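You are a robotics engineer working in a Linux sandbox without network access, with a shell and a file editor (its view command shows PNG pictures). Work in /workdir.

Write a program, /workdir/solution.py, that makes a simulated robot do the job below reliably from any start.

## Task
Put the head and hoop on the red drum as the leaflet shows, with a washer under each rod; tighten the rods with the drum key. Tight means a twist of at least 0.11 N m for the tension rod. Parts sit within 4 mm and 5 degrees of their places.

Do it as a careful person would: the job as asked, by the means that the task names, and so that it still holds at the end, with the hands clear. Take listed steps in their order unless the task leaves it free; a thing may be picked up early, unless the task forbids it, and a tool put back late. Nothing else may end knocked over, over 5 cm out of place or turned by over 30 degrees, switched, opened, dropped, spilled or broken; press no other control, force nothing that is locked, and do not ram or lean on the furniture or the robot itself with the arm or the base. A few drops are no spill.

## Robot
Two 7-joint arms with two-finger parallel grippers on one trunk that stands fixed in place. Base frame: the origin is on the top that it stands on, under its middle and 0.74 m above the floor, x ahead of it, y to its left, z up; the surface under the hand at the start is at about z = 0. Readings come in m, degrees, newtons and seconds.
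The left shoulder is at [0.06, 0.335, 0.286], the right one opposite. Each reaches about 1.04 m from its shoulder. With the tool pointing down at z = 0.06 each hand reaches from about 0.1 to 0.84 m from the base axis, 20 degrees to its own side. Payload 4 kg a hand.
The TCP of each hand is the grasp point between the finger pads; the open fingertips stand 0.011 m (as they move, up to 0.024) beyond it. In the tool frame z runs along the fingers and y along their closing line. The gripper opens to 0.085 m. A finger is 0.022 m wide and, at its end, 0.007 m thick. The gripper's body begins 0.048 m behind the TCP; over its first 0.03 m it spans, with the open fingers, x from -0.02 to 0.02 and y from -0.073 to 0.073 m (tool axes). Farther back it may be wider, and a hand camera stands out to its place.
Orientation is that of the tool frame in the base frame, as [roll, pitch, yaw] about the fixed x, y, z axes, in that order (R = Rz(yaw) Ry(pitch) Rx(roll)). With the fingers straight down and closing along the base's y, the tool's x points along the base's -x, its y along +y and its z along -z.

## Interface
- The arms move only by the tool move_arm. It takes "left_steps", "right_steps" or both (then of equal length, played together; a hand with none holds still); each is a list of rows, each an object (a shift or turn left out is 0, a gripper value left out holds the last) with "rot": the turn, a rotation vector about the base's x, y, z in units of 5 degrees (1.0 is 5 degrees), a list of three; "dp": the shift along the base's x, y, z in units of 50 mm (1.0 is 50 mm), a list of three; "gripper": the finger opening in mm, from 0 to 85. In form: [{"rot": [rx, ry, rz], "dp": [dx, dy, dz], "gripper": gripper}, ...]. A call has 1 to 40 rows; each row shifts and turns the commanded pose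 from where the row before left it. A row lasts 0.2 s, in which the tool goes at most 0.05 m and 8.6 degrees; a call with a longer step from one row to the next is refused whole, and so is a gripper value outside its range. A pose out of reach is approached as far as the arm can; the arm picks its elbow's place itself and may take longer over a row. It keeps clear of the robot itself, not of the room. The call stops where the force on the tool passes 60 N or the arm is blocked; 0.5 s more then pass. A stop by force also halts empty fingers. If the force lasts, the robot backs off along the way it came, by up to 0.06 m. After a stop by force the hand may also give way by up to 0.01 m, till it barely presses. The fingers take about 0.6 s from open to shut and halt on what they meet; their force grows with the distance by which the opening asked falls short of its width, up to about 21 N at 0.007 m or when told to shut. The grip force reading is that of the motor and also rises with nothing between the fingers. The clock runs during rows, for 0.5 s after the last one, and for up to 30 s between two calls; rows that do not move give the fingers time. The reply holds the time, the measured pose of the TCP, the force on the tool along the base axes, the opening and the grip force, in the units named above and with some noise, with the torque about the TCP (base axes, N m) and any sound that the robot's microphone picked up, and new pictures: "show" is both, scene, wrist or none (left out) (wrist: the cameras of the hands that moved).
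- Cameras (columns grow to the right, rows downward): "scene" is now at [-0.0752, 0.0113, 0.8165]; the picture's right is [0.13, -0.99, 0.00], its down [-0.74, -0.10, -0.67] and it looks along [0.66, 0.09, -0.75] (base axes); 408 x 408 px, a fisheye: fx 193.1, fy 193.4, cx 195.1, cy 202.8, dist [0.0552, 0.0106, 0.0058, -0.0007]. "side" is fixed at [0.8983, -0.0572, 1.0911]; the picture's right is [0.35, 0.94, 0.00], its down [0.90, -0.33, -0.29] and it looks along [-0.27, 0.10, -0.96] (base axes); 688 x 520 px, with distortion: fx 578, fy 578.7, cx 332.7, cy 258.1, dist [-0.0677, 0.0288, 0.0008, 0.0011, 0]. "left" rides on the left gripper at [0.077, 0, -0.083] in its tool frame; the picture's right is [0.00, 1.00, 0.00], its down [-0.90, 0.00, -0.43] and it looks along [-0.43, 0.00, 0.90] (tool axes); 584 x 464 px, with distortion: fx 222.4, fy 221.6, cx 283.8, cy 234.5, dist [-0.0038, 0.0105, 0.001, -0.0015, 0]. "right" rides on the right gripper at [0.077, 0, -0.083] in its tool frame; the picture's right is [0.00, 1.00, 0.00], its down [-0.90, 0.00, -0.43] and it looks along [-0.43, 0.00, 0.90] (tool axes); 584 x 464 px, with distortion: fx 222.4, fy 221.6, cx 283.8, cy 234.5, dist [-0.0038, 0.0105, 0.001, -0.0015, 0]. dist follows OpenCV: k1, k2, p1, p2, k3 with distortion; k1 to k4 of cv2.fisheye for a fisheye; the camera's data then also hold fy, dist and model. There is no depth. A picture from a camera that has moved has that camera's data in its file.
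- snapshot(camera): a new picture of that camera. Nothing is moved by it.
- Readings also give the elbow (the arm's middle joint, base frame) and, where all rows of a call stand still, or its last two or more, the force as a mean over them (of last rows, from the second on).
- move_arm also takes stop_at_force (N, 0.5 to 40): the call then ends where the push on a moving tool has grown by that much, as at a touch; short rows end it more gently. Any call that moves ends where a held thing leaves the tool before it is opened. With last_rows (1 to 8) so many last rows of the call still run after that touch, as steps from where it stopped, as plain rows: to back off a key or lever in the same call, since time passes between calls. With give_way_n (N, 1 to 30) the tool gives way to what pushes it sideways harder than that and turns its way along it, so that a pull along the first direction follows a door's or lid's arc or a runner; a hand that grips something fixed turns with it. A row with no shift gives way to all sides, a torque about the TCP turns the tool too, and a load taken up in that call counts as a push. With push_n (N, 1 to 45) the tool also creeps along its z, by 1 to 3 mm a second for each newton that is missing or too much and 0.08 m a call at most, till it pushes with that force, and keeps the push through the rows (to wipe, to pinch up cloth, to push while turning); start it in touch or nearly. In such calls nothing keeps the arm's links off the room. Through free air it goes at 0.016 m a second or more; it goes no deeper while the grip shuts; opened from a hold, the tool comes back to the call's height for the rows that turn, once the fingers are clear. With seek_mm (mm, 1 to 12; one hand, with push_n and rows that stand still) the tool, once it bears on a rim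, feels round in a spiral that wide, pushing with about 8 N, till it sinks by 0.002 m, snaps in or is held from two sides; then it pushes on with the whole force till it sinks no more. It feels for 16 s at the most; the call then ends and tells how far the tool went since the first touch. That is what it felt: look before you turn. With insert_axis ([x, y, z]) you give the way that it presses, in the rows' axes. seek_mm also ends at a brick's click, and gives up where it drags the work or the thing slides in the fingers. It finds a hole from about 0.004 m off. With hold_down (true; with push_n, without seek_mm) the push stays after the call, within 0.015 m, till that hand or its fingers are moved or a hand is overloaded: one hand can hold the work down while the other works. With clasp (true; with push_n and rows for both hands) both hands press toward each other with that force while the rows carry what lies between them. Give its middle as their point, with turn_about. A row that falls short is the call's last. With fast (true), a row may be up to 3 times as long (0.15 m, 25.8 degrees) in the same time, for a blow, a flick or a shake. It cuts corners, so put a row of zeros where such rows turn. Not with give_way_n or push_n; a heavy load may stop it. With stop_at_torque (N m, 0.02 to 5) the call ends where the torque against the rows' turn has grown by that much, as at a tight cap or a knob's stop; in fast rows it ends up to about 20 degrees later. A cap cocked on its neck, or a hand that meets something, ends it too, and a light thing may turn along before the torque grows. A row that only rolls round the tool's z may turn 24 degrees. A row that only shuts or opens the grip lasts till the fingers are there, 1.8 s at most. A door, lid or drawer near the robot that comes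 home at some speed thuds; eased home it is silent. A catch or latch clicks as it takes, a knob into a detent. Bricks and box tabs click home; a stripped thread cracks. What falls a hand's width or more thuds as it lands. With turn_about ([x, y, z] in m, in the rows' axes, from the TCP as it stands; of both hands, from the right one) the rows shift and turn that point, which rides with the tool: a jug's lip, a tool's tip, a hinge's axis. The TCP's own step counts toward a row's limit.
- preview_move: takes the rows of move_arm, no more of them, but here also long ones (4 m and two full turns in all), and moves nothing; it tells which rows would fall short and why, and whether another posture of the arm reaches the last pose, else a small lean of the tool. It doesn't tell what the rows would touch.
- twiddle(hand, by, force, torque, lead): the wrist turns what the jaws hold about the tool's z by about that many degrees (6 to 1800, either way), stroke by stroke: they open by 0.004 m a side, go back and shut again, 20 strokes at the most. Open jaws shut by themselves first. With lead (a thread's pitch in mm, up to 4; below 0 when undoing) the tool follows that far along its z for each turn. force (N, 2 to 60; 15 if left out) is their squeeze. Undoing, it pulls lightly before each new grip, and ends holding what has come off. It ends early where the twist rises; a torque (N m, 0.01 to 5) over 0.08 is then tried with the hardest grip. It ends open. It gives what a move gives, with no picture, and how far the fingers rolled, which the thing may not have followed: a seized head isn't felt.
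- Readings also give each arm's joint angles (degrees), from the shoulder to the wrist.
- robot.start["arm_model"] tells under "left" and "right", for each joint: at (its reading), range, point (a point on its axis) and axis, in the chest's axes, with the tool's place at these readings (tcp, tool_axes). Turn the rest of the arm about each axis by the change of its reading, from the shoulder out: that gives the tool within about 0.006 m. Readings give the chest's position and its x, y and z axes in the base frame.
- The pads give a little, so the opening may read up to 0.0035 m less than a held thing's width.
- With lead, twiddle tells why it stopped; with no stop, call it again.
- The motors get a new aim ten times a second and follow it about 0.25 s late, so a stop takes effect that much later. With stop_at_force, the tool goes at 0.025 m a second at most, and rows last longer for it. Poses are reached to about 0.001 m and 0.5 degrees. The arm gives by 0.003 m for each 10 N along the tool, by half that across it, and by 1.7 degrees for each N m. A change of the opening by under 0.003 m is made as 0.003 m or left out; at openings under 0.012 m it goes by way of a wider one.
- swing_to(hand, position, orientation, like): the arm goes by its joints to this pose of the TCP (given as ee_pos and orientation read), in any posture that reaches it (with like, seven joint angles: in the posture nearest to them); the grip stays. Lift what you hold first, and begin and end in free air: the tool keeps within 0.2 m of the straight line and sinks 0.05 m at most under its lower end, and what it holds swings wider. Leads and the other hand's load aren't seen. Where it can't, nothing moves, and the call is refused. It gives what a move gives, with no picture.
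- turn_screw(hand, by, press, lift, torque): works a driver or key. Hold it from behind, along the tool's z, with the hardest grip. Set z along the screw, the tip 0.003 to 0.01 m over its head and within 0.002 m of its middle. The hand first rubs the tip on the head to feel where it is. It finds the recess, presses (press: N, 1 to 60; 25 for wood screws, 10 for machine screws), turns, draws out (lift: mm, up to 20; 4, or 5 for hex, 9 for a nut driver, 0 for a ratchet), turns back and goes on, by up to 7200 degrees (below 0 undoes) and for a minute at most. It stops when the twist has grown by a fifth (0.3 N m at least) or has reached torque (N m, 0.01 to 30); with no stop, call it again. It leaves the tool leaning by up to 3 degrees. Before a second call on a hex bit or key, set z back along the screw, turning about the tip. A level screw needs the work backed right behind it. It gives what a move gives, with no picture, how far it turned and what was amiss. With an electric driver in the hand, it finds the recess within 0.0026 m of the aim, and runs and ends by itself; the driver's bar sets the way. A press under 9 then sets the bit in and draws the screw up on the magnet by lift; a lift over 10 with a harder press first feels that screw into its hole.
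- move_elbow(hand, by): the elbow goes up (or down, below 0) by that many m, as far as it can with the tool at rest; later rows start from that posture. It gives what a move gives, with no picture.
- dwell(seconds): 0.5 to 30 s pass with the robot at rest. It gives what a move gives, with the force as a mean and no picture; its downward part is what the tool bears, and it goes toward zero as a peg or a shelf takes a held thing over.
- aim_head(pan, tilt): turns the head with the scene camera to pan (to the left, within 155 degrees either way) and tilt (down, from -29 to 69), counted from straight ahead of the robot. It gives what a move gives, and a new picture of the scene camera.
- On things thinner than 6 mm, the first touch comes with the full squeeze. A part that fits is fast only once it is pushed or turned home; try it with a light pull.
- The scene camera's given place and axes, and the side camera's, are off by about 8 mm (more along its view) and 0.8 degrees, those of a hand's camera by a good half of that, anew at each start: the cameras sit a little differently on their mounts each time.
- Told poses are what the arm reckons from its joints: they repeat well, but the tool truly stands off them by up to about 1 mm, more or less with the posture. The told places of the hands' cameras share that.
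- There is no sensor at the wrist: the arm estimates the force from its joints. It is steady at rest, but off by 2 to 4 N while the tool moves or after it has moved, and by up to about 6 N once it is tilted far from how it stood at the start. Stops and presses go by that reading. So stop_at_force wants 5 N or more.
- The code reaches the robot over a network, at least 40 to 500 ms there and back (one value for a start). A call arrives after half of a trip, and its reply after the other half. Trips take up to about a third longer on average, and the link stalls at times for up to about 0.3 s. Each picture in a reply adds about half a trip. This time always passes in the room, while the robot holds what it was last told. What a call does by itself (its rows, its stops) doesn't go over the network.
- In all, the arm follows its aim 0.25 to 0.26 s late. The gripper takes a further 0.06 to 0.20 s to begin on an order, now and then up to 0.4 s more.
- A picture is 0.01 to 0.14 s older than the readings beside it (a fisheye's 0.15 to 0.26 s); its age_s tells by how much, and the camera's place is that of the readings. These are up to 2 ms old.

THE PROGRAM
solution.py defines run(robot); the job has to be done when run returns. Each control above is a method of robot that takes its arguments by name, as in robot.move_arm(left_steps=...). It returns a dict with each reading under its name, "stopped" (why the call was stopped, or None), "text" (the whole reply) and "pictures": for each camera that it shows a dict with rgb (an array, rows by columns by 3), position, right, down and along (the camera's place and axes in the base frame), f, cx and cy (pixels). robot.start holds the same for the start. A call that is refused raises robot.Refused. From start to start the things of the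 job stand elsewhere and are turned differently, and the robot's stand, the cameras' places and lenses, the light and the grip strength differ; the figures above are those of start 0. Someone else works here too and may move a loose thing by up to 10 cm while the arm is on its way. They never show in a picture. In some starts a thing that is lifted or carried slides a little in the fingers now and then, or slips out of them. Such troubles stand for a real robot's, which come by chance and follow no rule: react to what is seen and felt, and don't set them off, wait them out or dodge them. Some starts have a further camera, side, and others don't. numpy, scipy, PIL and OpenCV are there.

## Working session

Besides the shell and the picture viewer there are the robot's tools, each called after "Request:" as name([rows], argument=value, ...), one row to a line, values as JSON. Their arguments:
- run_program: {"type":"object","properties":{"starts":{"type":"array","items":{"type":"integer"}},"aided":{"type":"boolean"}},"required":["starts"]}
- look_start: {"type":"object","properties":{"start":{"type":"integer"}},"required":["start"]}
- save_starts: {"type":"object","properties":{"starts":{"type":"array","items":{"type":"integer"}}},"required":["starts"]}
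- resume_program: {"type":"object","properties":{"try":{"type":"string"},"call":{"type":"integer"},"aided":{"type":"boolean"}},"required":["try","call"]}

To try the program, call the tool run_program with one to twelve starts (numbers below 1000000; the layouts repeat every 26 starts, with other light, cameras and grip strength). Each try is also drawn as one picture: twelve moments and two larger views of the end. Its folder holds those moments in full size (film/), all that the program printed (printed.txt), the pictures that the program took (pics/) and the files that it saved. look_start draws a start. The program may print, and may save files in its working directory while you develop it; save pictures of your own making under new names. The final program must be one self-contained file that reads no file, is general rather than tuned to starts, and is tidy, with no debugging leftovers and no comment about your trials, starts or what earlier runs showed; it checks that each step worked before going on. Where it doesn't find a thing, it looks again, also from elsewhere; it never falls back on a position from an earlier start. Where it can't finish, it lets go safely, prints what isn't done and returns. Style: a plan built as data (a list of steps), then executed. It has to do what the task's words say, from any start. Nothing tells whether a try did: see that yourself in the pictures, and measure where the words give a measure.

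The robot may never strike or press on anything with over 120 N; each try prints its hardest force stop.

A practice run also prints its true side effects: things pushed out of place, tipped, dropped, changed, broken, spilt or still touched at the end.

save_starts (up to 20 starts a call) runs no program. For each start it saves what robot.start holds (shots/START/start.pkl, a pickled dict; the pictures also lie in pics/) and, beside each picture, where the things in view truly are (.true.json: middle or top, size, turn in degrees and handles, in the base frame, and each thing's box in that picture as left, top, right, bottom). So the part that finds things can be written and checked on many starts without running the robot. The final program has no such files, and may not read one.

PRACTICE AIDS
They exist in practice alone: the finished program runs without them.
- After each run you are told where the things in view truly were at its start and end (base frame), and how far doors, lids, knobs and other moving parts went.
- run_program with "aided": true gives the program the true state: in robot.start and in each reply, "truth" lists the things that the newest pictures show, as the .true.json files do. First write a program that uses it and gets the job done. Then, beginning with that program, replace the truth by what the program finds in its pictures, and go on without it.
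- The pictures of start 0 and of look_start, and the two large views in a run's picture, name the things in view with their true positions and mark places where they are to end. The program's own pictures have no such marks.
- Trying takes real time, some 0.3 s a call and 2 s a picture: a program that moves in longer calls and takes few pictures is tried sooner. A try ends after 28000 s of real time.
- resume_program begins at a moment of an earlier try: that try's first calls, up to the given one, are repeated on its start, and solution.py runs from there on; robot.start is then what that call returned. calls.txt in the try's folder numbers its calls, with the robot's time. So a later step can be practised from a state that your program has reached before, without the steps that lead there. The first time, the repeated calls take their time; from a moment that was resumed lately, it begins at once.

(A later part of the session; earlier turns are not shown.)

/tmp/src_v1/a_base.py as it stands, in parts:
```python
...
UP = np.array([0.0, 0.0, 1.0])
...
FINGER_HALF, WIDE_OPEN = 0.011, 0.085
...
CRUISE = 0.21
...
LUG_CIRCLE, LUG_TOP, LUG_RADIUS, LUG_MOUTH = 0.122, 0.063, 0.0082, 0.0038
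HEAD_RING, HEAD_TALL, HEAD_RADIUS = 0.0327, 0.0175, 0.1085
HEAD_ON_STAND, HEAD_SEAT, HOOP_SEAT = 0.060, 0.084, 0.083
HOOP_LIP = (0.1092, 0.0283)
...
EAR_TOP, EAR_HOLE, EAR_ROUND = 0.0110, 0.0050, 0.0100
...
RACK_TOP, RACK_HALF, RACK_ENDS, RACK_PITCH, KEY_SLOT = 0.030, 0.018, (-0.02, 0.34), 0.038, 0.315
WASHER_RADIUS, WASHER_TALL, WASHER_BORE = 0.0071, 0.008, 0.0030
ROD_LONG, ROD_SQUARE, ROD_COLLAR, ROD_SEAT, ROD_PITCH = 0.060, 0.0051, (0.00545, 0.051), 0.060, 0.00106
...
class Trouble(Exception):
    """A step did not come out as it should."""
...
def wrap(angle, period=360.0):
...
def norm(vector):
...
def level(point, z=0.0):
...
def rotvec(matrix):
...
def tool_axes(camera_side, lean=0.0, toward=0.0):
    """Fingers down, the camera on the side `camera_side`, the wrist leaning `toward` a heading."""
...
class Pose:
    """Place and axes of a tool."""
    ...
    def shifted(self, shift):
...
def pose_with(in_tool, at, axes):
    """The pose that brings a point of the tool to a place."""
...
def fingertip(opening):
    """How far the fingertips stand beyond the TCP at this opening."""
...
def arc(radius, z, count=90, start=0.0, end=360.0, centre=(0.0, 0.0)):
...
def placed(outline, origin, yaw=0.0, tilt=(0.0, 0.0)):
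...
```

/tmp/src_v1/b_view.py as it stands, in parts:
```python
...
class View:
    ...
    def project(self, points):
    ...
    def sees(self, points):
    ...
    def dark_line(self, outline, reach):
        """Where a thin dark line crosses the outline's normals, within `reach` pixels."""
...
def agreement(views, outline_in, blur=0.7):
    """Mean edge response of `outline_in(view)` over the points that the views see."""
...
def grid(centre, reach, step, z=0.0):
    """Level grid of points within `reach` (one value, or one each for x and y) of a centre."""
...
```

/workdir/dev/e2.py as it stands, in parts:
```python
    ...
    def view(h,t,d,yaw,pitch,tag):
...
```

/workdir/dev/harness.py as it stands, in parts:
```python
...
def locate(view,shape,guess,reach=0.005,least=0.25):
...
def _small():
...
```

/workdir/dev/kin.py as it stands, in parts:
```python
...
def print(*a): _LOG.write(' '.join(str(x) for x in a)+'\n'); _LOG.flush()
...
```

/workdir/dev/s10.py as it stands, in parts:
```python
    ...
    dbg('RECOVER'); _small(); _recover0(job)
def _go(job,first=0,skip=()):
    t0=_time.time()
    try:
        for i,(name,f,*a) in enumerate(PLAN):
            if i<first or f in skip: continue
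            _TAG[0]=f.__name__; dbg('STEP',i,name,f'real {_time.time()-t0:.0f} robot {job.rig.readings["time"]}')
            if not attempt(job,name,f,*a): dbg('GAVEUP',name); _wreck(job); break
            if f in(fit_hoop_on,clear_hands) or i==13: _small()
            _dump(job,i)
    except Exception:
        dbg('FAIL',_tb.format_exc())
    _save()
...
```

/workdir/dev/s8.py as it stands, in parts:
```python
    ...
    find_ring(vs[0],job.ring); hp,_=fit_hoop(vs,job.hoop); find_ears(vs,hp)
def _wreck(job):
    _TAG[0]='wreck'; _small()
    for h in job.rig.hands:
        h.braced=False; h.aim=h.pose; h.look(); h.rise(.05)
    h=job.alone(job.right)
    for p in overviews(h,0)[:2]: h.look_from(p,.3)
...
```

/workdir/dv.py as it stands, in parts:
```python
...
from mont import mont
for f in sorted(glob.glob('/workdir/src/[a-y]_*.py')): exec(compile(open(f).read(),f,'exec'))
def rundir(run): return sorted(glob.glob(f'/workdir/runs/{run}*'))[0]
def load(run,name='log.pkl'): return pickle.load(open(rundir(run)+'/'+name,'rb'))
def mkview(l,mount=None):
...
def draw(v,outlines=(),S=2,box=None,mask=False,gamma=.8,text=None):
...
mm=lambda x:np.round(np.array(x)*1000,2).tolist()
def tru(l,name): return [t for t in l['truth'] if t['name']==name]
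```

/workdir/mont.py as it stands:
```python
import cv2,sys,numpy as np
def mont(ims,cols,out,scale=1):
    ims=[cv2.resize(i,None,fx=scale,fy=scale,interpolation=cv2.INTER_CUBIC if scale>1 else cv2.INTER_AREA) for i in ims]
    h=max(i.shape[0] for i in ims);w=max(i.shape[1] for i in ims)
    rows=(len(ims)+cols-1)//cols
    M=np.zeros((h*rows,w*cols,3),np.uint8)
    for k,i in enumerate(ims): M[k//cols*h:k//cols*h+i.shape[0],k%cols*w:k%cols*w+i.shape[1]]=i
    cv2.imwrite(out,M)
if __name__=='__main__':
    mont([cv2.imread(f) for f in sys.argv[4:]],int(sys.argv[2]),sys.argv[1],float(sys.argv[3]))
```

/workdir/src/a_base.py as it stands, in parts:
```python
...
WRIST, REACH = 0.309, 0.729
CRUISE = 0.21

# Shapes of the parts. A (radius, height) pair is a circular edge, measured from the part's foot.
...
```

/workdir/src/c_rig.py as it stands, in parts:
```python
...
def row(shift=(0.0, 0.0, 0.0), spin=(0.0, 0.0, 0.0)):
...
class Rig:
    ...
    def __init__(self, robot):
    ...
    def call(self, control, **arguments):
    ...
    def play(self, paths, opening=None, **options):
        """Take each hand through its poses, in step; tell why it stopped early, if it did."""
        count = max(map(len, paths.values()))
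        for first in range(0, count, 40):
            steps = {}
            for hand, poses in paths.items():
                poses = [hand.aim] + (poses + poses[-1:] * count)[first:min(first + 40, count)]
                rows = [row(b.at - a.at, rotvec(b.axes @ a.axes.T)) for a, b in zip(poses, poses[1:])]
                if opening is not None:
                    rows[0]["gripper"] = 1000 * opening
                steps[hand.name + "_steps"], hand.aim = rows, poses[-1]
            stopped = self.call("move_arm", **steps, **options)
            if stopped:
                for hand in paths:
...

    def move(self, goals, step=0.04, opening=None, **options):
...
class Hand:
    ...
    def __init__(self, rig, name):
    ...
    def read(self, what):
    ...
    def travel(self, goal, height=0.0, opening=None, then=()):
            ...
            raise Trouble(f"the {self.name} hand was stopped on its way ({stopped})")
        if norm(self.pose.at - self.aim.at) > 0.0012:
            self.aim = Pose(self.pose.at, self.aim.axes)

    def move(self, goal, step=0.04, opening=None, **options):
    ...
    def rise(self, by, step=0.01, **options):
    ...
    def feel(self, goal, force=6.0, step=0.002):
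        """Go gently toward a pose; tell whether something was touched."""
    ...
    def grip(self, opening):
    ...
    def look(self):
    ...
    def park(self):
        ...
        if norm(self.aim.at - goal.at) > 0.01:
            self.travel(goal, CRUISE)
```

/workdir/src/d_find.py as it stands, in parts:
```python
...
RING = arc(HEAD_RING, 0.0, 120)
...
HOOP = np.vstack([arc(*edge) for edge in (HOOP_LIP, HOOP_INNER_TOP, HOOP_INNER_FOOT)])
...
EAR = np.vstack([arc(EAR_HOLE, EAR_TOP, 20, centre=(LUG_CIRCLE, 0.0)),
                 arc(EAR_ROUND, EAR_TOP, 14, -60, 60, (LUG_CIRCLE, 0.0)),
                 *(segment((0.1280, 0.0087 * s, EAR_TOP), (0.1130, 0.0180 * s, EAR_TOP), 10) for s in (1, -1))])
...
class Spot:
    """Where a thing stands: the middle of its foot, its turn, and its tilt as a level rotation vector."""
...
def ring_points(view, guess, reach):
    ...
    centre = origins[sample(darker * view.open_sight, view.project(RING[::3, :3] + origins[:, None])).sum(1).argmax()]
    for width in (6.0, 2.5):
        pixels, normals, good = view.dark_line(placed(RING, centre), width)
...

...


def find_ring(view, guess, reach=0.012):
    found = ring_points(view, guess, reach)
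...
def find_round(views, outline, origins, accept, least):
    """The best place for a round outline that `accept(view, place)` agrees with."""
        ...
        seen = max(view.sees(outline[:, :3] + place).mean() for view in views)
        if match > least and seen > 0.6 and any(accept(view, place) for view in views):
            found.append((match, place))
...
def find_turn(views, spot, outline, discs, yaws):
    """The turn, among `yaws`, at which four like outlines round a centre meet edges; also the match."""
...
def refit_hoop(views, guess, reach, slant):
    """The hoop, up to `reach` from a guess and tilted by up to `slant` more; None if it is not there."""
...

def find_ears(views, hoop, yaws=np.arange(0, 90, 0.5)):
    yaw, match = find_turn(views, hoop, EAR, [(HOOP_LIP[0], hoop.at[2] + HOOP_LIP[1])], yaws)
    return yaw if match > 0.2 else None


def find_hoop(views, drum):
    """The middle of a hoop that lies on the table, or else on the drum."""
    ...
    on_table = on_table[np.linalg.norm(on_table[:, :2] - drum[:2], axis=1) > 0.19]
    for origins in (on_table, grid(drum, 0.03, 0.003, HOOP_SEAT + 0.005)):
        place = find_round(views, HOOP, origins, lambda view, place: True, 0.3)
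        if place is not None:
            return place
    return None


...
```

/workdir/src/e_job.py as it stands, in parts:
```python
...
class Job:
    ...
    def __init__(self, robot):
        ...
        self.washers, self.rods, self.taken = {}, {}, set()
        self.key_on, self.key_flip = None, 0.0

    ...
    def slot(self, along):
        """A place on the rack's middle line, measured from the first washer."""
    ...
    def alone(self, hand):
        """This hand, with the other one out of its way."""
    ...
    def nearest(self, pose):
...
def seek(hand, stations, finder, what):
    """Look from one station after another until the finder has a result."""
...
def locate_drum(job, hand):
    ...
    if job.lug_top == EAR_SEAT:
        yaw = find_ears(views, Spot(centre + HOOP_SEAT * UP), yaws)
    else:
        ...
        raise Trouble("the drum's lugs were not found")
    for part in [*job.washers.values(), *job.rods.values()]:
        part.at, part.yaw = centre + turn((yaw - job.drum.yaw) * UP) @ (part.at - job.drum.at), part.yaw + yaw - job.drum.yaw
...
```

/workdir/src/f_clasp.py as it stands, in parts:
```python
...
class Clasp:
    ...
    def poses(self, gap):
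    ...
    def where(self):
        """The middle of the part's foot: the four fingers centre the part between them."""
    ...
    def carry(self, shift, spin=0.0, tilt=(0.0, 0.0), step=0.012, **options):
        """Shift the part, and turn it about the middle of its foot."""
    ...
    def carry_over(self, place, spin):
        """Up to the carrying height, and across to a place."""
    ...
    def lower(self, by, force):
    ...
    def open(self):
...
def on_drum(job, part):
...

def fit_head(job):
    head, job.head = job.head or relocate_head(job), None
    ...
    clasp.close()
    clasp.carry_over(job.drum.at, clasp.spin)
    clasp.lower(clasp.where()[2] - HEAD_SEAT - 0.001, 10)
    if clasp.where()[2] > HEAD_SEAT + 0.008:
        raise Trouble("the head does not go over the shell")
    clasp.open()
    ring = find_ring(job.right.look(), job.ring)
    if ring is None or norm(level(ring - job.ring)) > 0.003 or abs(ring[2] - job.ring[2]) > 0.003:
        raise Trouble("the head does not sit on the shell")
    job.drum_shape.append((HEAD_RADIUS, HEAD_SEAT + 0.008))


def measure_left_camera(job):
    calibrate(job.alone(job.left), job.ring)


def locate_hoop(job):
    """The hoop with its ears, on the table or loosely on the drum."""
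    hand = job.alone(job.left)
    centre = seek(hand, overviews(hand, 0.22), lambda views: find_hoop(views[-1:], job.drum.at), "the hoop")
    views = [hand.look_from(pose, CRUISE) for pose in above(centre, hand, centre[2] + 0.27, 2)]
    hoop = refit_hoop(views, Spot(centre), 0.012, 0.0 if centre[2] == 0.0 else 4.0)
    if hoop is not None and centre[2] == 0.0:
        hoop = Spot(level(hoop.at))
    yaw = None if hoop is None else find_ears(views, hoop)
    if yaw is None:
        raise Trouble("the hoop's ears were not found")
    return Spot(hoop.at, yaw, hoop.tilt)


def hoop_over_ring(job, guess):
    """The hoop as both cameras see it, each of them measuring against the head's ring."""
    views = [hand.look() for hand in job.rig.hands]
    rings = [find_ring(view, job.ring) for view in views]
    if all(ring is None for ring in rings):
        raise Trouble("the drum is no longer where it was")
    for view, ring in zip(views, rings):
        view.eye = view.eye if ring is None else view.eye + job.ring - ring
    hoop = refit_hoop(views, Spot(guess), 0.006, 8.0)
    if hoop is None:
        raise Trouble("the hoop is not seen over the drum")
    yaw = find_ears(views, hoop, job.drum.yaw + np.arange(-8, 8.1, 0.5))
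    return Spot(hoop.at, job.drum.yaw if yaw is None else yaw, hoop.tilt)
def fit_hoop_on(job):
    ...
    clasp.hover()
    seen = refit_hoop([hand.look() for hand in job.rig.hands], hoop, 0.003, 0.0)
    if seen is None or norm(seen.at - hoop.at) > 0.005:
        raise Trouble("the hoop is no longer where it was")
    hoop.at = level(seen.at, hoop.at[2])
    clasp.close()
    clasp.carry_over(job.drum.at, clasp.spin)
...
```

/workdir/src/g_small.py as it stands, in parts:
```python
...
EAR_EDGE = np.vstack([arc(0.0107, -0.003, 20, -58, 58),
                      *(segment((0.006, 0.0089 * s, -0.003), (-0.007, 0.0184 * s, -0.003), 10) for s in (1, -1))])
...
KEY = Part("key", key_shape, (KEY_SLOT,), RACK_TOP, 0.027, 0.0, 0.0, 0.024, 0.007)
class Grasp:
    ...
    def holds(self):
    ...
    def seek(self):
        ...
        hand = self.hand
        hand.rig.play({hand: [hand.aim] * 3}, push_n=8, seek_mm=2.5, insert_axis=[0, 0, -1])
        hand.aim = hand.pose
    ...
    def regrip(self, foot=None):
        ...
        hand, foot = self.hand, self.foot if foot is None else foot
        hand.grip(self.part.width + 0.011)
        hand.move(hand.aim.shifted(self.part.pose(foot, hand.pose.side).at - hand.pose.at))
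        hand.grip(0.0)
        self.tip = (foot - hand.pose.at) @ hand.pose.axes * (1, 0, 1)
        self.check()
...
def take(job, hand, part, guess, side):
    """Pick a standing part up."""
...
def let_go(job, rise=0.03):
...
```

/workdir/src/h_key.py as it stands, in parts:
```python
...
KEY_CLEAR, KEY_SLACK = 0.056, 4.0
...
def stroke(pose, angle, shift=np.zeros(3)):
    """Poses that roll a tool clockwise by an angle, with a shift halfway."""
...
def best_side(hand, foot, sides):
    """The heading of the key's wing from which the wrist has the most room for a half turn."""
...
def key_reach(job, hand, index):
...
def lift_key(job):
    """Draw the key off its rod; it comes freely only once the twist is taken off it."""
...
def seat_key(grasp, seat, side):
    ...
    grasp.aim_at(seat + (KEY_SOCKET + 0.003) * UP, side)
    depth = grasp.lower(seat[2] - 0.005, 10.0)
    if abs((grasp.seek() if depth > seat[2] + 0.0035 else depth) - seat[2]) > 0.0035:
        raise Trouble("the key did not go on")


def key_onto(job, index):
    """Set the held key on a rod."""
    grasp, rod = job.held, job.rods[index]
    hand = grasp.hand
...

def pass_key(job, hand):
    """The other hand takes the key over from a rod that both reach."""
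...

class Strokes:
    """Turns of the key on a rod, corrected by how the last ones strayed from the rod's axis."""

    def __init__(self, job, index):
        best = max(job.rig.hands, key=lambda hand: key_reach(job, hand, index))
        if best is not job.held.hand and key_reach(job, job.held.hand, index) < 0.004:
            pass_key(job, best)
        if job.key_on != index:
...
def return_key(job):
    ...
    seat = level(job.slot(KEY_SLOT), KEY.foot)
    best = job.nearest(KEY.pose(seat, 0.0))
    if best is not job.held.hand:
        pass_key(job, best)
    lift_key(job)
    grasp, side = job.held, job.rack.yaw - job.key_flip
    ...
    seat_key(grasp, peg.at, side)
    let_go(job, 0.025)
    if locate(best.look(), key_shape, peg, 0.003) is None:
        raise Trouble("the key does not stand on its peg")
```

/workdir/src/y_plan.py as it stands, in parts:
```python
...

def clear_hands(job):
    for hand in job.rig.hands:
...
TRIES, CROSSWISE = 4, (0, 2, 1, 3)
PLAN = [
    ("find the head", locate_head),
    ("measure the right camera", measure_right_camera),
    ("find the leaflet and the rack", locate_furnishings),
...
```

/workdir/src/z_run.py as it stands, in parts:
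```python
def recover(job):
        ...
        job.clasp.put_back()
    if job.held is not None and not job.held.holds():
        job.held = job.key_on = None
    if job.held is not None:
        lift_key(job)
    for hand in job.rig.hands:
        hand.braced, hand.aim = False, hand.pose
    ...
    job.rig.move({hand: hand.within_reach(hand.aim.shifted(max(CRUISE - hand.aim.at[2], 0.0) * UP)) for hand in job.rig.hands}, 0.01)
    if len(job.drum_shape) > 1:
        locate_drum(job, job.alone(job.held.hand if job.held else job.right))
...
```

```bash
cd /workdir; sed -n 1,92p dev/kin.py | head -60; grep -E "^  #(3|4|5|22|23|30|31) " runs/034_start14/out.txt | cut -c1-120; python3 - <<'E'
import pickle,numpy as np,glob
for s in range(0,26):
    try: d=pickle.load(open(f'/workdir/shots/{s}/start.pkl','rb'))
    except Exception as e: continue
    print(s,d['left_joint angles'],d['right_joint angles'])
E
grep -m3 -E " l \[" runs/034_start14/out.txt | cut -c1-130;grep -m3 -E " l \[" runs/034_start15/out.txt | cut -c1-130
```

```text
class Kin:
    def __init__(s,m,chest):
        s.at=np.array(m['at']); s.lo,s.hi=np.array(m['range']).T
        s.P=np.array(m['point'])+chest; s.A=np.array(m['axis']); s.A/=np.linalg.norm(s.A,axis=1)[:,None]
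        s.tcp=np.array(m['tcp'])+chest; s.R=Rot.from_matrix(np.array(m['tool_axes']).T).as_matrix()
    def fk(s,q):
        R=np.eye(3); t=np.zeros(3); P=[];A=[]
        Rs=Rot.from_rotvec(s.A*np.radians(q-s.at)[:,None]).as_matrix()
        for i in range(7):
            P.append(R@s.P[i]+t); A.append(R@s.A[i])
            t=t+R@(s.P[i]-Rs[i]@s.P[i]); R=R@Rs[i]
        return R@s.tcp+t,R@s.R,np.array(P),np.array(A)
    def ik(s,q,p,R,it=12):
        q=np.array(q,float)
        for _ in range(it):
            p0,R0,P,A=s.fk(q)
            e=np.r_[p-p0,0.3*Rot.from_matrix(R@R0.T).as_rotvec()]
            if np.linalg.norm(e)<2e-4: break
            J=np.vstack([np.cross(A,p0-P).T,0.3*A.T])
            q+=np.degrees(J.T@np.linalg.solve(J@J.T+1e-4*np.eye(6),e))
            q[3]=max(q[3],3)
        return q,np.linalg.norm(e)
def yaw_tilt(R):
    """R = tilt @ Rz(yaw) @ DOWN with tilt about a level axis"""
    z=R[:,2]; ax=np.cross([0,0,-1.],z); n=np.linalg.norm(ax)
    w=ax/n*np.arctan2(n,-z[2]) if n>1e-9 else np.zeros(3)
    M=Rot.from_rotvec(-w).as_matrix()@R@DOWN
    return np.degrees(np.arctan2(M[1,0],M[0,0])),w
def path(p0,R0,p,R,extra,step=0.04,rstep=8):
    y0,w0=yaw_tilt(R0); y1,w1=yaw_tilt(R); dy=(y1-y0+180)%360-180+extra
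    n=max(1,int(np.ceil(np.linalg.norm(p-p0)/step)),int(np.ceil(np.hypot(dy,1.5*np.degrees(np.linalg.norm(w1-w0)))/rstep)))
    return [(p0+(p-p0)*u,Rot.from_rotvec(w0+(w1-w0)*u).as_matrix()@Rz(y0+dy*u)@DOWN) for u in np.arange(1,n+1)/n]
def travel(b,h,p,R,g=None,**k):
    kin=Kin(b.r.start['arm_model'][h],np.array(b.r.start['chest position'])) if 'arm_model' in b.r.start else Kin(MODEL[h],np.array([0,0,0.2858]))
    p0,R0=b.pose(h); p=np.array(p,float); best=None
    for extra in (0,360,-360):
        q=np.array(b.last[h+'_joint angles']); P=path(p0,R0,p,R,extra); worst=0
        for pp,RR in P:
            q,e=kin.ik(q,pp,RR,4); worst=max(worst,abs(q[6]))
        c=max(worst,176)*10+len(P)
        if best is None or c<best[0]: best=(c,P,q)
    P=[(p0,R0)]+best[1]; rows=[]
    for (a,A),(c,C) in zip(P,P[1:]): rows+=b.rows(a,A,c,C,g,1)
    for i in range(0,len(rows),40): r=b.call('move_arm',**{h+'_steps':rows[i:i+40]},**k)
    pp,RR=b.pose(h)
    print(f"t={r['time']:.1f}",h,'at',pp,'err',np.round((pp-p)*1000,1),round(np.degrees(Rot.from_matrix(RR@R.T).magnitude()),2),'F',r[h+'_contact_force'],r['stopped'] or '')
    return r
def settle(b,s=0.6): return b.call('dwell',seconds=s)
MODEL={'left': {'at': [-2.07, 12.24, -29.08, 87.53, 5.95, 81.84, 152.6], 'range': [[-175.0, 175.0], [-126.0, 126.0], [-175.0, 175.0], [2.0, 145.0], [-175.0, 175.0], [-117.0, 117.0], [-175.0, 175.0]], 'point': [[0.06, 0.33, -0.1283], [0.0598, 0.3354, 0.0], [0.1041, 0.3434, 0.2056], [0.1459, 0.3393, 0.4119], [0.3264, 0.239, 0.3827], [0.4194, 0.1907, 0.3676], [0.4192, 0.1906, 0.2001]], 'axis': [[0.0, 0.0, -1.0], [-0.0362, 0.9993, 0.0], [0.2119, 0.0077, 0.9773], [0.4431, 0.8905, -0.103], [0.8794, -0.4541, -0.143], [0.4587, 0.8886, -0.0005], [-0.0012, 0.0, -1.0]], 'slides': [False, False, False, False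, False, False, False], 'tcp': [0.419, 0.1906, 0.0581], 'tool_axes': [[-1.0, -0.0017, 0.0012], [-0.0017, 1.0, 0.0001], [-0.0012, 0.0, -1.0]]}, 'right': {'at': [-21.36, 33.44, -61.72, 82.85, 29.43, 80.99, 139.18], 'range': [[-175.0, 175.0], [-126.0, 126.0], [-175.0, 175.0], [2.0, 145.0], [-175.0, 175.0], [-117.0, 117.0], [-175.0, 175.0]], 'point': [[0.06, -0.33, -0.1283], [0.058, -0.335, 0.0], [0.1637, -0.3832, 0.1756], [0.2684, -0.4209, 0.3542], [0.4209, -0.2817, 0.325], [0.5, -0.2131, 0.3086], [0.5, -0.2129, 0.1411]], 'axis': [[0.0, 0.0, 1.0], [0.3642, 0.9313, 0.0], [-0.5132, 0.2007, -0.8345], [-0.5119, 0.7088, 0.4853], [-0.7474, -0.646, 0.1552], [-0.6539, 0.7566, -0.0001], [-0.0012, -0.0008, 1.0]], 'slides': [False, False, False, False, False, False, False], 'tcp': [0.5002, -0.2127, -0.0009], 'tool_axes': [[-1.0, -0.0003, -0.0012], [-0.0003, 1.0, 0.0008], [0.0012, 0.0008, -1.0]]}}
def tool(cam_az,lean=0,lean_az=0):
    """camera side points to cam_az; top of the tool leans toward lean_az"""
    a=np.radians(lean_az)
    return Rot.from_rotvec(np.radians(lean)*np.array([-np.sin(a),np.cos(a),0])).as_matrix()@Rz(cam_az-180)@DOWN
def U(a): return np.array([np.cos(np.radians(a)),np.sin(np.radians(a)),0])
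EZ=np.array([0,0,1.])
def tip(w): return 0.011+np.sqrt(.05715**2-(w/2-.0049)**2)-.043
def grip(b,h,g):
    r=b.call('move_arm',**{h+'_steps':[{'gripper':g}]}); print('grip',h,g,r[h+'_grip_width'],r[h+'_grasp_force'],r['stopped'] or ''); return r
def show(b,r=None):
    r=r or b.last
  #3 view 0 right
  #4 t=15.7 17 r [562.9, -291.2, 177.5] [179.9, -0.1, 105.0] F[-0.1, 1.3, 2.1] Tz-0.07 w85.3 q7=88.6 
  #5 view 1 right
  #22 t=42.9 15 r [415.3, -192.4, 352.4] [-179.9, -25.4, 80.1] F[-0.7, 1.3, 1.1] Tz-0.1 w85.3 q7=83.0 
  #23 view 10 right
  #30 t=61.9 19 r [526.6, -416.9, 116.7] [-179.9, -15.0, 74.8] F[-1.1, -0.1, 1.4] Tz0.05 w40.5 q7=60.5 
  #31 t=65.6 23 l [548.9, 14.1, 233.1] [174.1, -8.6, -71.4] F[-0.7, 0.1, 1.3] Tz0.08 w40.0 q7=8.8 >> left hand out of re
0 [-2.1, 12.2, -29.1, 87.5, 5.9, 81.8, 152.6] [-21.4, 33.4, -61.7, 82.9, 29.4, 81.0, 139.2]
1 [-5.2, 14.0, -34.9, 88.1, 8.1, 80.4, 149.6] [16.0, 7.7, -22.4, 84.2, 3.0, 88.7, 141.7]
2 [-5.5, 15.2, -38.0, 81.8, 9.1, 86.2, 147.5] [1.6, 20.9, -37.6, 83.6, 12.8, 79.8, 140.5]
3 [-24.7, 21.7, -46.7, 88.6, 16.0, 76.7, 156.2] [24.1, 10.6, -16.8, 82.4, 3.0, 87.5, 139.2]
4 [-5.0, 11.1, -30.2, 91.3, 5.7, 79.0, 154.2] [-5.9, 19.7, -43.7, 86.5, 13.7, 79.3, 141.4]
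5 [-12.8, 19.1, -47.4, 94.4, 14.6, 73.0, 142.6] [-0.3, 19.6, -36.7, 87.8, 11.9, 76.5, 142.4]
6 [-27.4, 8.5, -48.7, 93.8, 6.4, 80.6, 157.9] [0.3, 21.5, -40.7, 81.3, 14.0, 82.2, 139.1]
7 [-10.7, 20.8, -49.7, 88.3, 16.0, 78.4, 139.7] [-19.7, 18.2, -57.6, 83.5, 15.3, 86.5, 142.6]
8 [2.3, 13.8, -25.7, 89.8, 6.0, 77.9, 151.5] [-19.0, 30.8, -55.1, 83.7, 25.4, 78.5, 142.7]
9 [-27.8, 36.7, -71.8, 85.0, 34.9, 83.3, 135.3] [-2.5, 19.5, -39.7, 86.2, 12.6, 78.7, 142.0]
10 [-40.4, 22.2, -75.9, 101.2, 22.3, 74.3, 139.2] [0.5, 21.4, -39.7, 82.9, 13.6, 80.6, 139.5]
11 [-4.6, 8.3, -24.0, 99.8, 3.6, 72.5, 159.9] [0.2, 20.5, -36.2, 90.5, 12.4, 73.1, 141.7]
12 [11.2, 2.8, -21.0, 92.2, 1.0, 85.1, 147.6] [-15.7, 20.3, -52.6, 92.7, 16.5, 75.2, 140.5]
13 [-20.8, 21.6, -43.9, 85.8, 15.1, 78.6, 155.9] [-5.9, 20.0, -43.1, 89.7, 14.0, 75.7, 141.1]
14 [129.3, -34.3, 73.9, 94.0, 33.0, 95.5, 125.1] [0.6, 21.7, -39.8, 83.4, 13.9, 79.8, 139.1]
15 [-28.3, 8.9, -49.7, 96.4, 6.9, 77.9, 157.5] [-16.1, 17.7, -53.4, 83.3, 14.3, 86.0, 143.1]
16 [131.7, -41.1, 72.1, 101.3, 38.8, 93.0, 117.4] [0.0, 20.4, -37.6, 87.1, 12.7, 76.7, 141.3]
17 [-10.7, 12.4, -38.8, 86.9, 7.7, 83.4, 151.6] [1.7, 21.1, -37.8, 83.5, 12.9, 79.9, 140.2]
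18 [1.6, 10.5, -22.8, 87.8, 4.1, 82.6, 155.4] [-0.9, 20.2, -37.7, 88.8, 12.6, 75.3, 141.7]
19 [-10.1, 12.9, -35.3, 99.2, 7.9, 70.3, 152.7] [-3.3, 19.4, -41.0, 84.7, 12.7, 80.5, 141.9]
20 [-15.7, 17.6, -50.6, 89.5, 13.7, 79.3, 144.0] [4.5, 22.4, -35.4, 85.8, 13.3, 75.8, 139.0]
21 [-7.8, 11.7, -32.4, 97.0, 6.6, 73.2, 154.1] [-17.3, 29.6, -52.4, 82.1, 23.5, 79.6, 144.3]
22 [-9.8, 14.9, -39.8, 92.4, 9.8, 76.2, 148.6] [4.4, 23.3, -35.9, 86.9, 14.0, 74.3, 138.2]
23 [22.2, 0.2, -7.1, 91.9, 0.0, 87.9, 150.6] [7.0, 22.8, -32.4, 86.1, 12.5, 74.7, 139.3]
24 [-29.1, 23.7, -75.3, 82.8, 22.9, 90.7, 135.4] [12.3, 7.6, -25.9, 88.0, 3.3, 85.1, 141.7]
25 [-9.6, 18.8, -47.6, 83.7, 13.9, 83.5, 142.0] [-1.6, 20.1, -40.8, 82.0, 13.1, 82.7, 140.9]
  #1 t=5.7 25 l [450.0, 419.1, 280.8] [179.9, -0.2, 0.2] F[-0.8, 0.3, 3.0] Tz0.17 w85.3 q7=-0.7 
  #31 t=65.6 23 l [548.9, 14.1, 233.1] [174.1, -8.6, -71.4] F[-0.7, 0.1, 1.3] Tz0.08 w40.0 q7=8.8 >> left hand out of reach, appro
  #33 t=67.0 40 l [549.7, 11.3, 229.3] [174.4, -9.2, -72.0] F[-1.5, 1.3, 3.0] Tz0.23 w40.0 q7=9.0 r [526.8, -416.9, 107.1] [-179.9
  #1 t=5.6 25 l [451.1, 419.2, 279.4] [179.8, 0.0, -0.3] F[-0.5, -1.4, -1.4] Tz0.04 w85.2 q7=10.0 
  #31 t=64.6 23 l [593.6, -171.4, 117.4] [180.0, -15.0, -105.0] F[0.2, 0.5, -0.6] Tz0.02 w40.4 q7=60.2 
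  #33 t=67.3 10 l [593.2, -171.1, 68.6] [180.0, -14.9, -105.0] F[-0.1, -0.9, -0.7] Tz0.1 w40.4 q7=59.5 r [528.0, -418.0, 69.6] [17
```

```bash
cd /workdir; python3 - <<'E'
def sub(f,a,b,n=1):
    f='/workdir/src/'+f; s=open(f).read(); assert a in s,(f,a); open(f,'w').write(s.replace(a,b,n))
s=open('/workdir/src/d_find.py').read()
a=s.index("    for width in (6.0, 2.5):"); b=s.index("def find_ring")
s=s[:a]+'''    values = np.r_[centre, 0.0, 0.0]
    for width in (6.0, 2.5):
        pixels, normals, good = view.dark_line(placed(RING, values[:3], 0.0, values[3:]), width)
        if good.sum() < 50:
            return None

        def misses(trial):
            return ((view.project(placed(RING, trial[:3], 0.0, trial[3:])[:, :3]) - pixels) * normals).sum(1)[good]
        values = least_squares(lambda trial: np.r_[misses(trial), 0.1 * trial[3:]], values,
                               loss="cauchy", f_scale=width / 10, x_scale=[1e-3] * 3 + [1.0] * 2).x
    seen = view.sees(placed(RING, values[:3])[:, :3]).sum()
    good[good] = abs(misses(values)) < 0.4
    if good.sum() < max(50, 0.7 * seen):
        return None
    return values[:3], pixels[good], normals[good], RING[good, :3]


'''+s[b:]
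open('/workdir/src/d_find.py','w').write(s)
E
cat > /tmp/a.py <<'E'
exec(open('dv.py').read())
for r in ('034_start9','034_start10','034_start13','034_start11'):
    L=load(r)
    for i,l in enumerate(L):
        if l['tag']=='fit_head' and i>=14 and i<21 or l['tag']=='measure_left_camera' and i<20:
            T=tru(l,'drum head')
            if T:
                g=np.array(T[0]['centre'])+.0085*UP; f=find_ring(mkview(l),g); print(r[-2:],i,l['cam'],round(l['at'][2],2),None if f is None else mm(f-g),T[0]['tilt'],end=' | ')
    print()
ims=[]
for r in ('034_start11','034_start12','034_start13','034_start15'):
    L=load(r); idx=[i for i,l in enumerate(L) if l['tag']=='run_down' and abs(l['at'][2]-.225)<.02][:2]
    vs=[mkview(L[i]) for i in idx]; T=tru(L[idx[0]],'drum hoop')[0]; c=level(find_ring(vs[0],level(T['centre'],.1015)))
    sp=Spot(c+HOOP_SEAT*UP); ty=(T['yaw']+45)%90
    edge=EAR[20:]; wash=arc(WASHER_RADIUS,EAR_TOP+WASHER_TALL,24,centre=(LUG_CIRCLE,0)); col=arc(ROD_COLLAR[0],.027,20,centre=(LUG_CIRCLE,0)); e2=placed(EAR_EDGE,(LUG_CIRCLE,0,EAR_TOP))
    out=[]
    for o in (EAR,edge,e2,np.vstack([edge,wash]),np.vstack([e2,wash]),np.vstack([e2,wash,col])):
        y,m=find_turn(vs,sp,o,[(HOOP_LIP[0],HOOP_SEAT+HOOP_LIP[1])],np.arange(0,90,.5)); out.append(f'{wrap(y-ty,90):.1f}/{m:.2f}')
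    print(r,idx,*out)
    ims.append(draw(vs[0],S=1))
cv2.imwrite('v/a.png',np.hstack(ims[:2]))
E
python3 /tmp/a.py
```

```text
t9 14 right 0.12 [-0.03, -0.12, 0.02] 0 | t9 15 right 0.15 [0.48, 0.51, 0.1] 4 | t9 16 right 0.33 [1.4, 0.08, -0.62] 4 | t9 17 right 0.16 [0.8, 0.29, 0.33] 4 | t9 18 right 0.15 [0.66, 0.49, 0.24] 4 | t9 19 right 0.33 [1.16, -0.02, -0.09] 4 | t9 20 right 0.16 [0.93, 0.39, 0.25] 4 | 
10 14 right 0.12 [-0.07, -0.04, 0.1] 0 | 10 15 right 0.14 [-0.17, -0.03, 0.16] 2 | 10 16 left 0.2 [-4.31, 2.45, -4.15] 2 | 10 17 left 0.2 [2.76, 3.41, -4.29] 2 | 10 18 left 0.2 [2.84, -3.9, -4.16] 2 | 10 19 left 0.15 [2.97, -4.07, -4.26] 2 | 
13 14 right 0.12 [0.04, 0.4, 0.15] 0 | 13 15 right 0.14 [-0.16, 0.9, 0.29] 2 | 13 16 right 0.33 [-0.24, 0.86, -0.92] 2 | 13 17 right 0.16 [-0.12, 1.18, 0.35] 2 | 13 18 right 0.14 [-0.1, 1.08, -0.13] 2 | 13 19 right 0.15 [0.52, 0.03, -0.06] 0 | 
11 14 right 0.12 [-0.31, 0.6, 0.01] 0 | 11 15 right 0.14 [-0.74, 0.06, -0.22] 0 | 11 16 left 0.2 [-6.7, 1.16, 1.13] 0 | 11 17 left 0.2 [4.22, 4.29, 1.1] 0 | 11 18 left 0.2 [5.64, -7.26, 1.29] 0 | 11 19 left 0.15 [5.23, -6.93, 1.01] 0 | 
034_start11 [63, 64] -0.7/0.10 -0.5/0.15 -0.8/0.10 -0.3/0.15 -0.4/0.11 -0.2/0.15
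034_start12 [89, 90] 0.2/0.12 -0.3/0.21 -0.2/0.13 -0.4/0.22 -0.3/0.17 -0.5/0.16
034_start13 [69, 70] 1.2/0.11 0.5/0.15 1.5/0.09 0.6/0.18 0.9/0.11 0.5/0.14
034_start15 [65, 66] -0.5/0.13 -0.6/0.24 -0.8/0.17 -0.5/0.21 -0.7/0.17 -0.8/0.18
```

View /workdir/v/a.png

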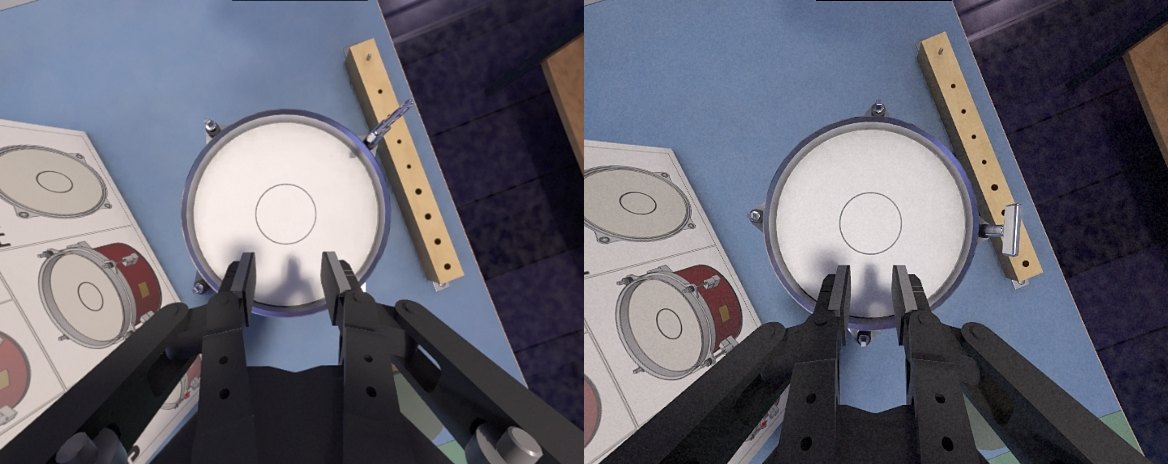

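```bash
cd /workdir; python3 - <<'E'
def sub(f,a,b,n=1):
    f='/workdir/src/'+f; s=open(f).read(); assert a in s,(f,a); open(f,'w').write(s.replace(a,b,n))
# rig
sub('c_rig.py','''                rows = [row(b.at - a.at, rotvec(b.axes @ a.axes.T)) for a, b in zip(poses, poses[1:])]
                if opening is not None:
                    rows[0]["gripper"] = 1000 * opening
''','''                if norm(poses[1].at - poses[0].at) > 0.049:
                    raise Trouble(f"the {hand.name} hand fell behind on its way")
                rows = [row(b.at - a.at, rotvec(b.axes @ a.axes.T)) for a, b in zip(poses, poses[1:])]
                if opening is not None:
                    rows[0]["gripper"] = 1000 * min(opening, WIDE_OPEN)
''')
sub('c_rig.py','''        if norm(self.pose.at - self.aim.at) > 0.0012:
            self.aim = Pose(self.pose.at, self.aim.axes)
''','''        if norm(self.pose.at - way[-1].at) > 0.02:
            raise Trouble(f"the {self.name} hand did not get there")
        self.rebase()

    def rebase(self):
        """In free air, count the next rows from where the tool really is."""
        if norm(self.pose.at - self.aim.at) > 0.0012:
            self.aim = Pose(self.pose.at, self.aim.axes)
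''')
sub('c_rig.py','''            self.travel(goal, CRUISE)''','''            self.travel(goal, CRUISE)

    def unwind(self):
        """Swing an arm whose shoulder is turned far round into the usual posture."""
        if abs(self.read("joint angles")[0]) > 90:
            goal = Pose(np.array([0.50, 0.42 * self.outward, 0.38]), tool_axes(0.0))
            self.travel(goal, goal.at[2])
            self.rig.call("swing_to", hand=self.name, position=goal.at.tolist(), orientation=[180, 0, 0], like=USUAL_POSTURE)
            self.aim = self.pose''')
sub('a_base.py','CRUISE = 0.21\n','CRUISE, USUAL_POSTURE = 0.21, [-35, 20, -30, 80, 10, 80, 0]\n')
# finders
sub('d_find.py','''def find_ears(views, hoop, yaws=np.arange(0, 90, 0.5)):
    yaw, match = find_turn(views, hoop, EAR, [(HOOP_LIP[0], hoop.at[2] + HOOP_LIP[1])], yaws)
    return yaw if match > 0.2 else None
''','''def find_ears(views, hoop, yaws=np.arange(0, 90, 0.5), least=0.2):
    yaw, match = find_turn(views, hoop, EAR, [(HOOP_LIP[0], hoop.at[2] + HOOP_LIP[1])], yaws)
    return yaw if match > least else None
''')
sub('e_job.py','yaw = find_ears(views, Spot(centre + HOOP_SEAT * UP), yaws)','yaw = find_ears(views, Spot(centre + HOOP_SEAT * UP), yaws, 0.06)')
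sub('d_find.py','''def find_hoop(views, drum):''','''def find_flat_hoop(views, origins):
    return find_round(views, HOOP, origins, lambda view, place: True, 0.3)


def find_hoop(views, drum):''')
sub('d_find.py','''    for origins in (on_table, grid(drum, 0.03, 0.003, HOOP_SEAT + 0.005)):
        place = find_round(views, HOOP, origins, lambda view, place: True, 0.3)
        if place is not None:
            return place
    return None
''','''    place = find_flat_hoop(views, on_table)
    return find_flat_hoop(views, grid(drum, 0.03, 0.003, HOOP_SEAT + 0.005)) if place is None else place
''')
sub('d_find.py','if match > least and seen > 0.6 and','if match > least and seen > 0.5 and')
sub('f_clasp.py','''    hoop = refit_hoop(views, Spot(centre), 0.012, 0.0 if centre[2] == 0.0 else 4.0)
    if hoop is not None and centre[2] == 0.0:
        hoop = Spot(level(hoop.at))
    yaw = None if hoop is None else find_ears(views, hoop)
    if yaw is None:
        raise Trouble("the hoop's ears were not found")
    return Spot(hoop.at, yaw, hoop.tilt)
''','''    centre = find_flat_hoop(views, grid(centre, 0.012, 0.003, centre[2]))
    yaw = None if centre is None else find_ears(views, Spot(centre), least=0.15)
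    if yaw is None:
        raise Trouble("the hoop's ears were not found")
    return Spot(centre, yaw)
''')
sub('f_clasp.py','''    seen = refit_hoop([hand.look() for hand in job.rig.hands], hoop, 0.003, 0.0)
    if seen is None or norm(seen.at - hoop.at) > 0.005:
        raise Trouble("the hoop is no longer where it was")
    hoop.at = level(seen.at, hoop.at[2])
''','''    views = [hand.look() for hand in job.rig.hands]
    if on_drum(job, hoop):
        seen = refit_hoop(views, hoop, 0.009, 4.0)
    else:
        centre = find_flat_hoop(views, grid(hoop.at, 0.004, 0.002))
        seen = None if centre is None else Spot(centre)
    if seen is None or norm(level(seen.at - hoop.at)) > 0.008:
        raise Trouble("the hoop is no longer where it was")
    hoop.at, hoop.tilt = seen.at, seen.tilt
''')
sub('f_clasp.py','''    clasp.carry_over(job.drum.at, clasp.spin)
    clasp.lower(clasp.where()[2] - HEAD_SEAT - 0.001, 10)
    if clasp.where()[2] > HEAD_SEAT + 0.008:
        raise Trouble("the head does not go over the shell")
    clasp.open()
    ring = find_ring(job.right.look(), job.ring)
    if ring is None or norm(level(ring - job.ring)) > 0.003 or abs(ring[2] - job.ring[2]) > 0.003:
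        raise Trouble("the head does not sit on the shell")
    job.drum_shape.append((HEAD_RADIUS, HEAD_SEAT + 0.008))
''','''    clasp.carry_over(job.drum.at, clasp.spin)
    for attempt in range(4):
        ring = find_ring(job.right.look(), clasp.where() + HEAD_TALL * UP)
        if ring is None:
            raise Trouble("the head is not seen between the hands")
        if norm(level(job.ring - ring)) < 0.0008 or attempt == 3:
            break
        clasp.carry(level(job.ring - ring), step=0.005)
    if clasp.lower(ring[2] - job.ring[2] - 0.001, 10) and clasp.where()[2] > HEAD_SEAT + 0.008:
        raise Trouble("the head does not go over the shell")
    clasp.open()
    for attempt in range(3):
        ring = find_ring(job.right.look(), job.ring)
        if ring is None or norm(level(ring - job.ring)) > 0.006 or attempt == 2 and ring[2] > job.ring[2] + 0.0013:
            raise Trouble("the head does not sit on the shell")
        if ring[2] <= job.ring[2] + 0.0013:
            break
        press_head(job, clasp.azimuth + clasp.spun + 90 * attempt)
    job.drum.at = level(ring)
    job.drum_shape.append((HEAD_RADIUS, HEAD_SEAT + 0.008))
''')
sub('f_clasp.py','''def fit_head(job):''','''def press_head(job, side):
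    """Ease a head that has caught on the shell's edge home with the open fingers."""
    hand = job.alone(job.right)
    touch = pose_with(fingertip(WIDE_OPEN) * UP, job.ring, tool_axes(side))
    hand.travel(touch.shifted(0.02 * UP), CRUISE, WIDE_OPEN)
    hand.feel(touch.shifted(-0.003 * UP), 12, 0.004)
    hand.travel(touch.shifted(0.04 * UP))


def fit_head(job):''')
# key
sub('g_small.py','''        hand.grip(self.part.width + 0.011)
        hand.move(hand.aim.shifted(self.part.pose(foot, hand.pose.side).at - hand.pose.at))
        hand.grip(0.0)
''','''        hand.grip(self.part.opening)
        hand.rise(0.003)
        pose = self.part.pose(foot, hand.pose.side)
        hand.aim = hand.pose
        hand.move(pose)
        hand.grip(0.0)
''')
sub('g_small.py','seek_mm=2.5','seek_mm=2')
sub('h_key.py','''    depth = grasp.lower(seat[2] - 0.005, 10.0)
    if abs((grasp.seek() if depth > seat[2] + 0.0035 else depth) - seat[2]) > 0.0035:
        raise Trouble("the key did not go on")
''','''    depth = grasp.lower(seat[2] - 0.005, 10.0)
    if depth > seat[2] + 0.0035:
        depth = grasp.lower(seat[2] - 0.005, 10.0)
    if depth > seat[2] + 0.0035:
        depth = grasp.seek()
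    if abs(depth - seat[2]) > 0.0035:
        raise Trouble("the key did not go on")
''')
s=open('/workdir/src/h_key.py').read()
a=s.index('def pass_key'); b=s.index('class Strokes')
s=s[:a]+'''def leave_key(job, foot):
    """Let the key stand where it is."""
    job.key = Spot(foot, job.held.hand.pose.side + job.key_flip)
    let_go(job, 0.025)


def take_key(job, hand=None):
    """Take hold of the key where it stands, on its peg or on a rod."""
    key = job.key = job.key or Spot(level(job.slot(KEY_SLOT), KEY.foot), job.rack.yaw)
    hand = job.alone(hand or job.nearest(KEY.pose(key.at, 0.0)))
    side = key.yaw if job.key_on is None else best_side(hand, key.at, (key.yaw, key.yaw + 180))
    take(job, hand, KEY, key, side)
    job.key_flip = key.yaw - side
    if job.key_on is None:
        hand.rise(0.02, 0.005)


def pass_key(job, hand):
    """The other hand takes the key over from a rod that both reach."""
    def both_reach(index):
        return min(*(key_reach(job, hand, index) for hand in job.rig.hands), 0.02) + 0.012 * (index == job.key_on)
    relay = max(job.rods, key=both_reach)
    if relay != job.key_on:
        key_onto(job, relay)
    leave_key(job, job.rods[relay].socket)
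    take_key(job, hand)


'''+s[b:]
s=s.replace('''    def __init__(self, job, index):
        best''','''    def __init__(self, job, index):
        if job.held is None:
            take_key(job)
        best''')
s=s.replace('''    best = job.nearest(KEY.pose(seat, 0.0))
''','''    best = job.nearest(KEY.pose(seat, 0.0))
    if job.held is None:
        take_key(job)
''')
s=s.replace('''    let_go(job, 0.025)
    if locate(best''','''    leave_key(job, peg.at)
    if locate(best''')
open('/workdir/src/h_key.py','w').write(s)
sub('e_job.py','self.key_on, self.key_flip = None, 0.0','self.key, self.key_on, self.key_flip = None, None, 0.0')
sub('e_job.py','for part in [*job.washers.values(), *job.rods.values()]:','for part in [*job.washers.values(), *job.rods.values(), *[job.key] * (job.key_on is not None)]:')
sub('z_run.py','''    if job.held is not None and not job.held.holds():
        job.held = job.key_on = None
    if job.held is not None:
        lift_key(job)
''','''    if job.key_on is not None and job.held is not None:
        job.held.hand.rig.play({job.held.hand: stroke(job.held.hand.aim, -KEY_SLACK)})
        leave_key(job, job.rods[job.key_on].socket)
    if job.held is not None and not job.held.holds():
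        job.held = None
''')
sub('z_run.py','''    if len(job.drum_shape) > 1:''','''    unwind_arms(job)
    if len(job.drum_shape) > 1:''')
sub('y_plan.py','''def clear_hands(job):''','''def unwind_arms(job):
    for hand in job.rig.hands:
        hand.unwind()


def clear_hands(job):''')
sub('y_plan.py','''PLAN = [
''','''PLAN = [
    ("ready the arms", unwind_arms),
''')
E
python3 - <<'E'
s=open('/workdir/dev/s10.py').read()
s=s.replace("def _go(",'''def _wreck(job):
    _TAG[0]='wreck'; _small(); job.clasp=None
    for h in job.rig.hands: h.look()
def _go(''').replace('i==13','i==14')
open('/workdir/dev/s10.py','w').write(s)
E
./mk.sh dev/harness.py dev/s10.py
cat > /tmp/a.py <<'E'
exec(open('dv.py').read())
for r in ('034_start8','034_start17','034_start12','034_start11'):
    L=load(r); idx=[i for i,l in enumerate(L) if l['tag']=='fit_hoop_on']; T=tru(L[idx[1]],'drum hoop')[0]
    vs=[mkview(L[i]) for i in idx[1:3]]; c=find_flat_hoop(vs,grid(T['centre'],.012,.003)); print(r,mm(c),T['centre'],find_turn(vs,Spot(c),EAR,[(HOOP_LIP[0],HOOP_LIP[1])],np.arange(0,90,.5)),(T['yaw']+45)%90)
    if len(idx)>4:
        vs=[mkview(L[i]) for i in idx[3:5]]; c=find_flat_hoop(vs,grid(c,.004,.002)); print('   ',c, c is not None and agreement(vs,lambda v:placed(HOOP,c)),[v.sees(HOOP[:,:3]+level(T['centre'])).mean() for v in vs])
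E
python3 /tmp/a.py
```

```text
034_start8 [568.25, 327.73, 0.0] [0.569, 0.328, 0.015] (np.float64(51.66625), np.float64(0.4942724852435604)) 52.0
034_start17 [516.47, 356.9, 0.0] [0.517, 0.357, 0.015] (np.float64(40.6925), np.float64(0.475582914617089)) 40.0
034_start12 [525.28, 252.47, 0.0] [0.525, 0.253, 0.015] (np.float64(52.5875), np.float64(0.4938665404002845)) 53.0
    [0.52560453 0.25308429 0.        ] 0.5899355807426226 [np.float64(0.5888888888888889), np.float64(0.6037037037037037)]
034_start11 [500.75, 291.99, 0.0] [0.5, 0.294, 0.015] (np.float64(62.605), np.float64(0.5072207772235695)) 63.0
    [0.49886147 0.2933472  0.        ] 0.49536268447245235 [np.float64(0.5925925925925926), np.float64(0.5777777777777777)]
```

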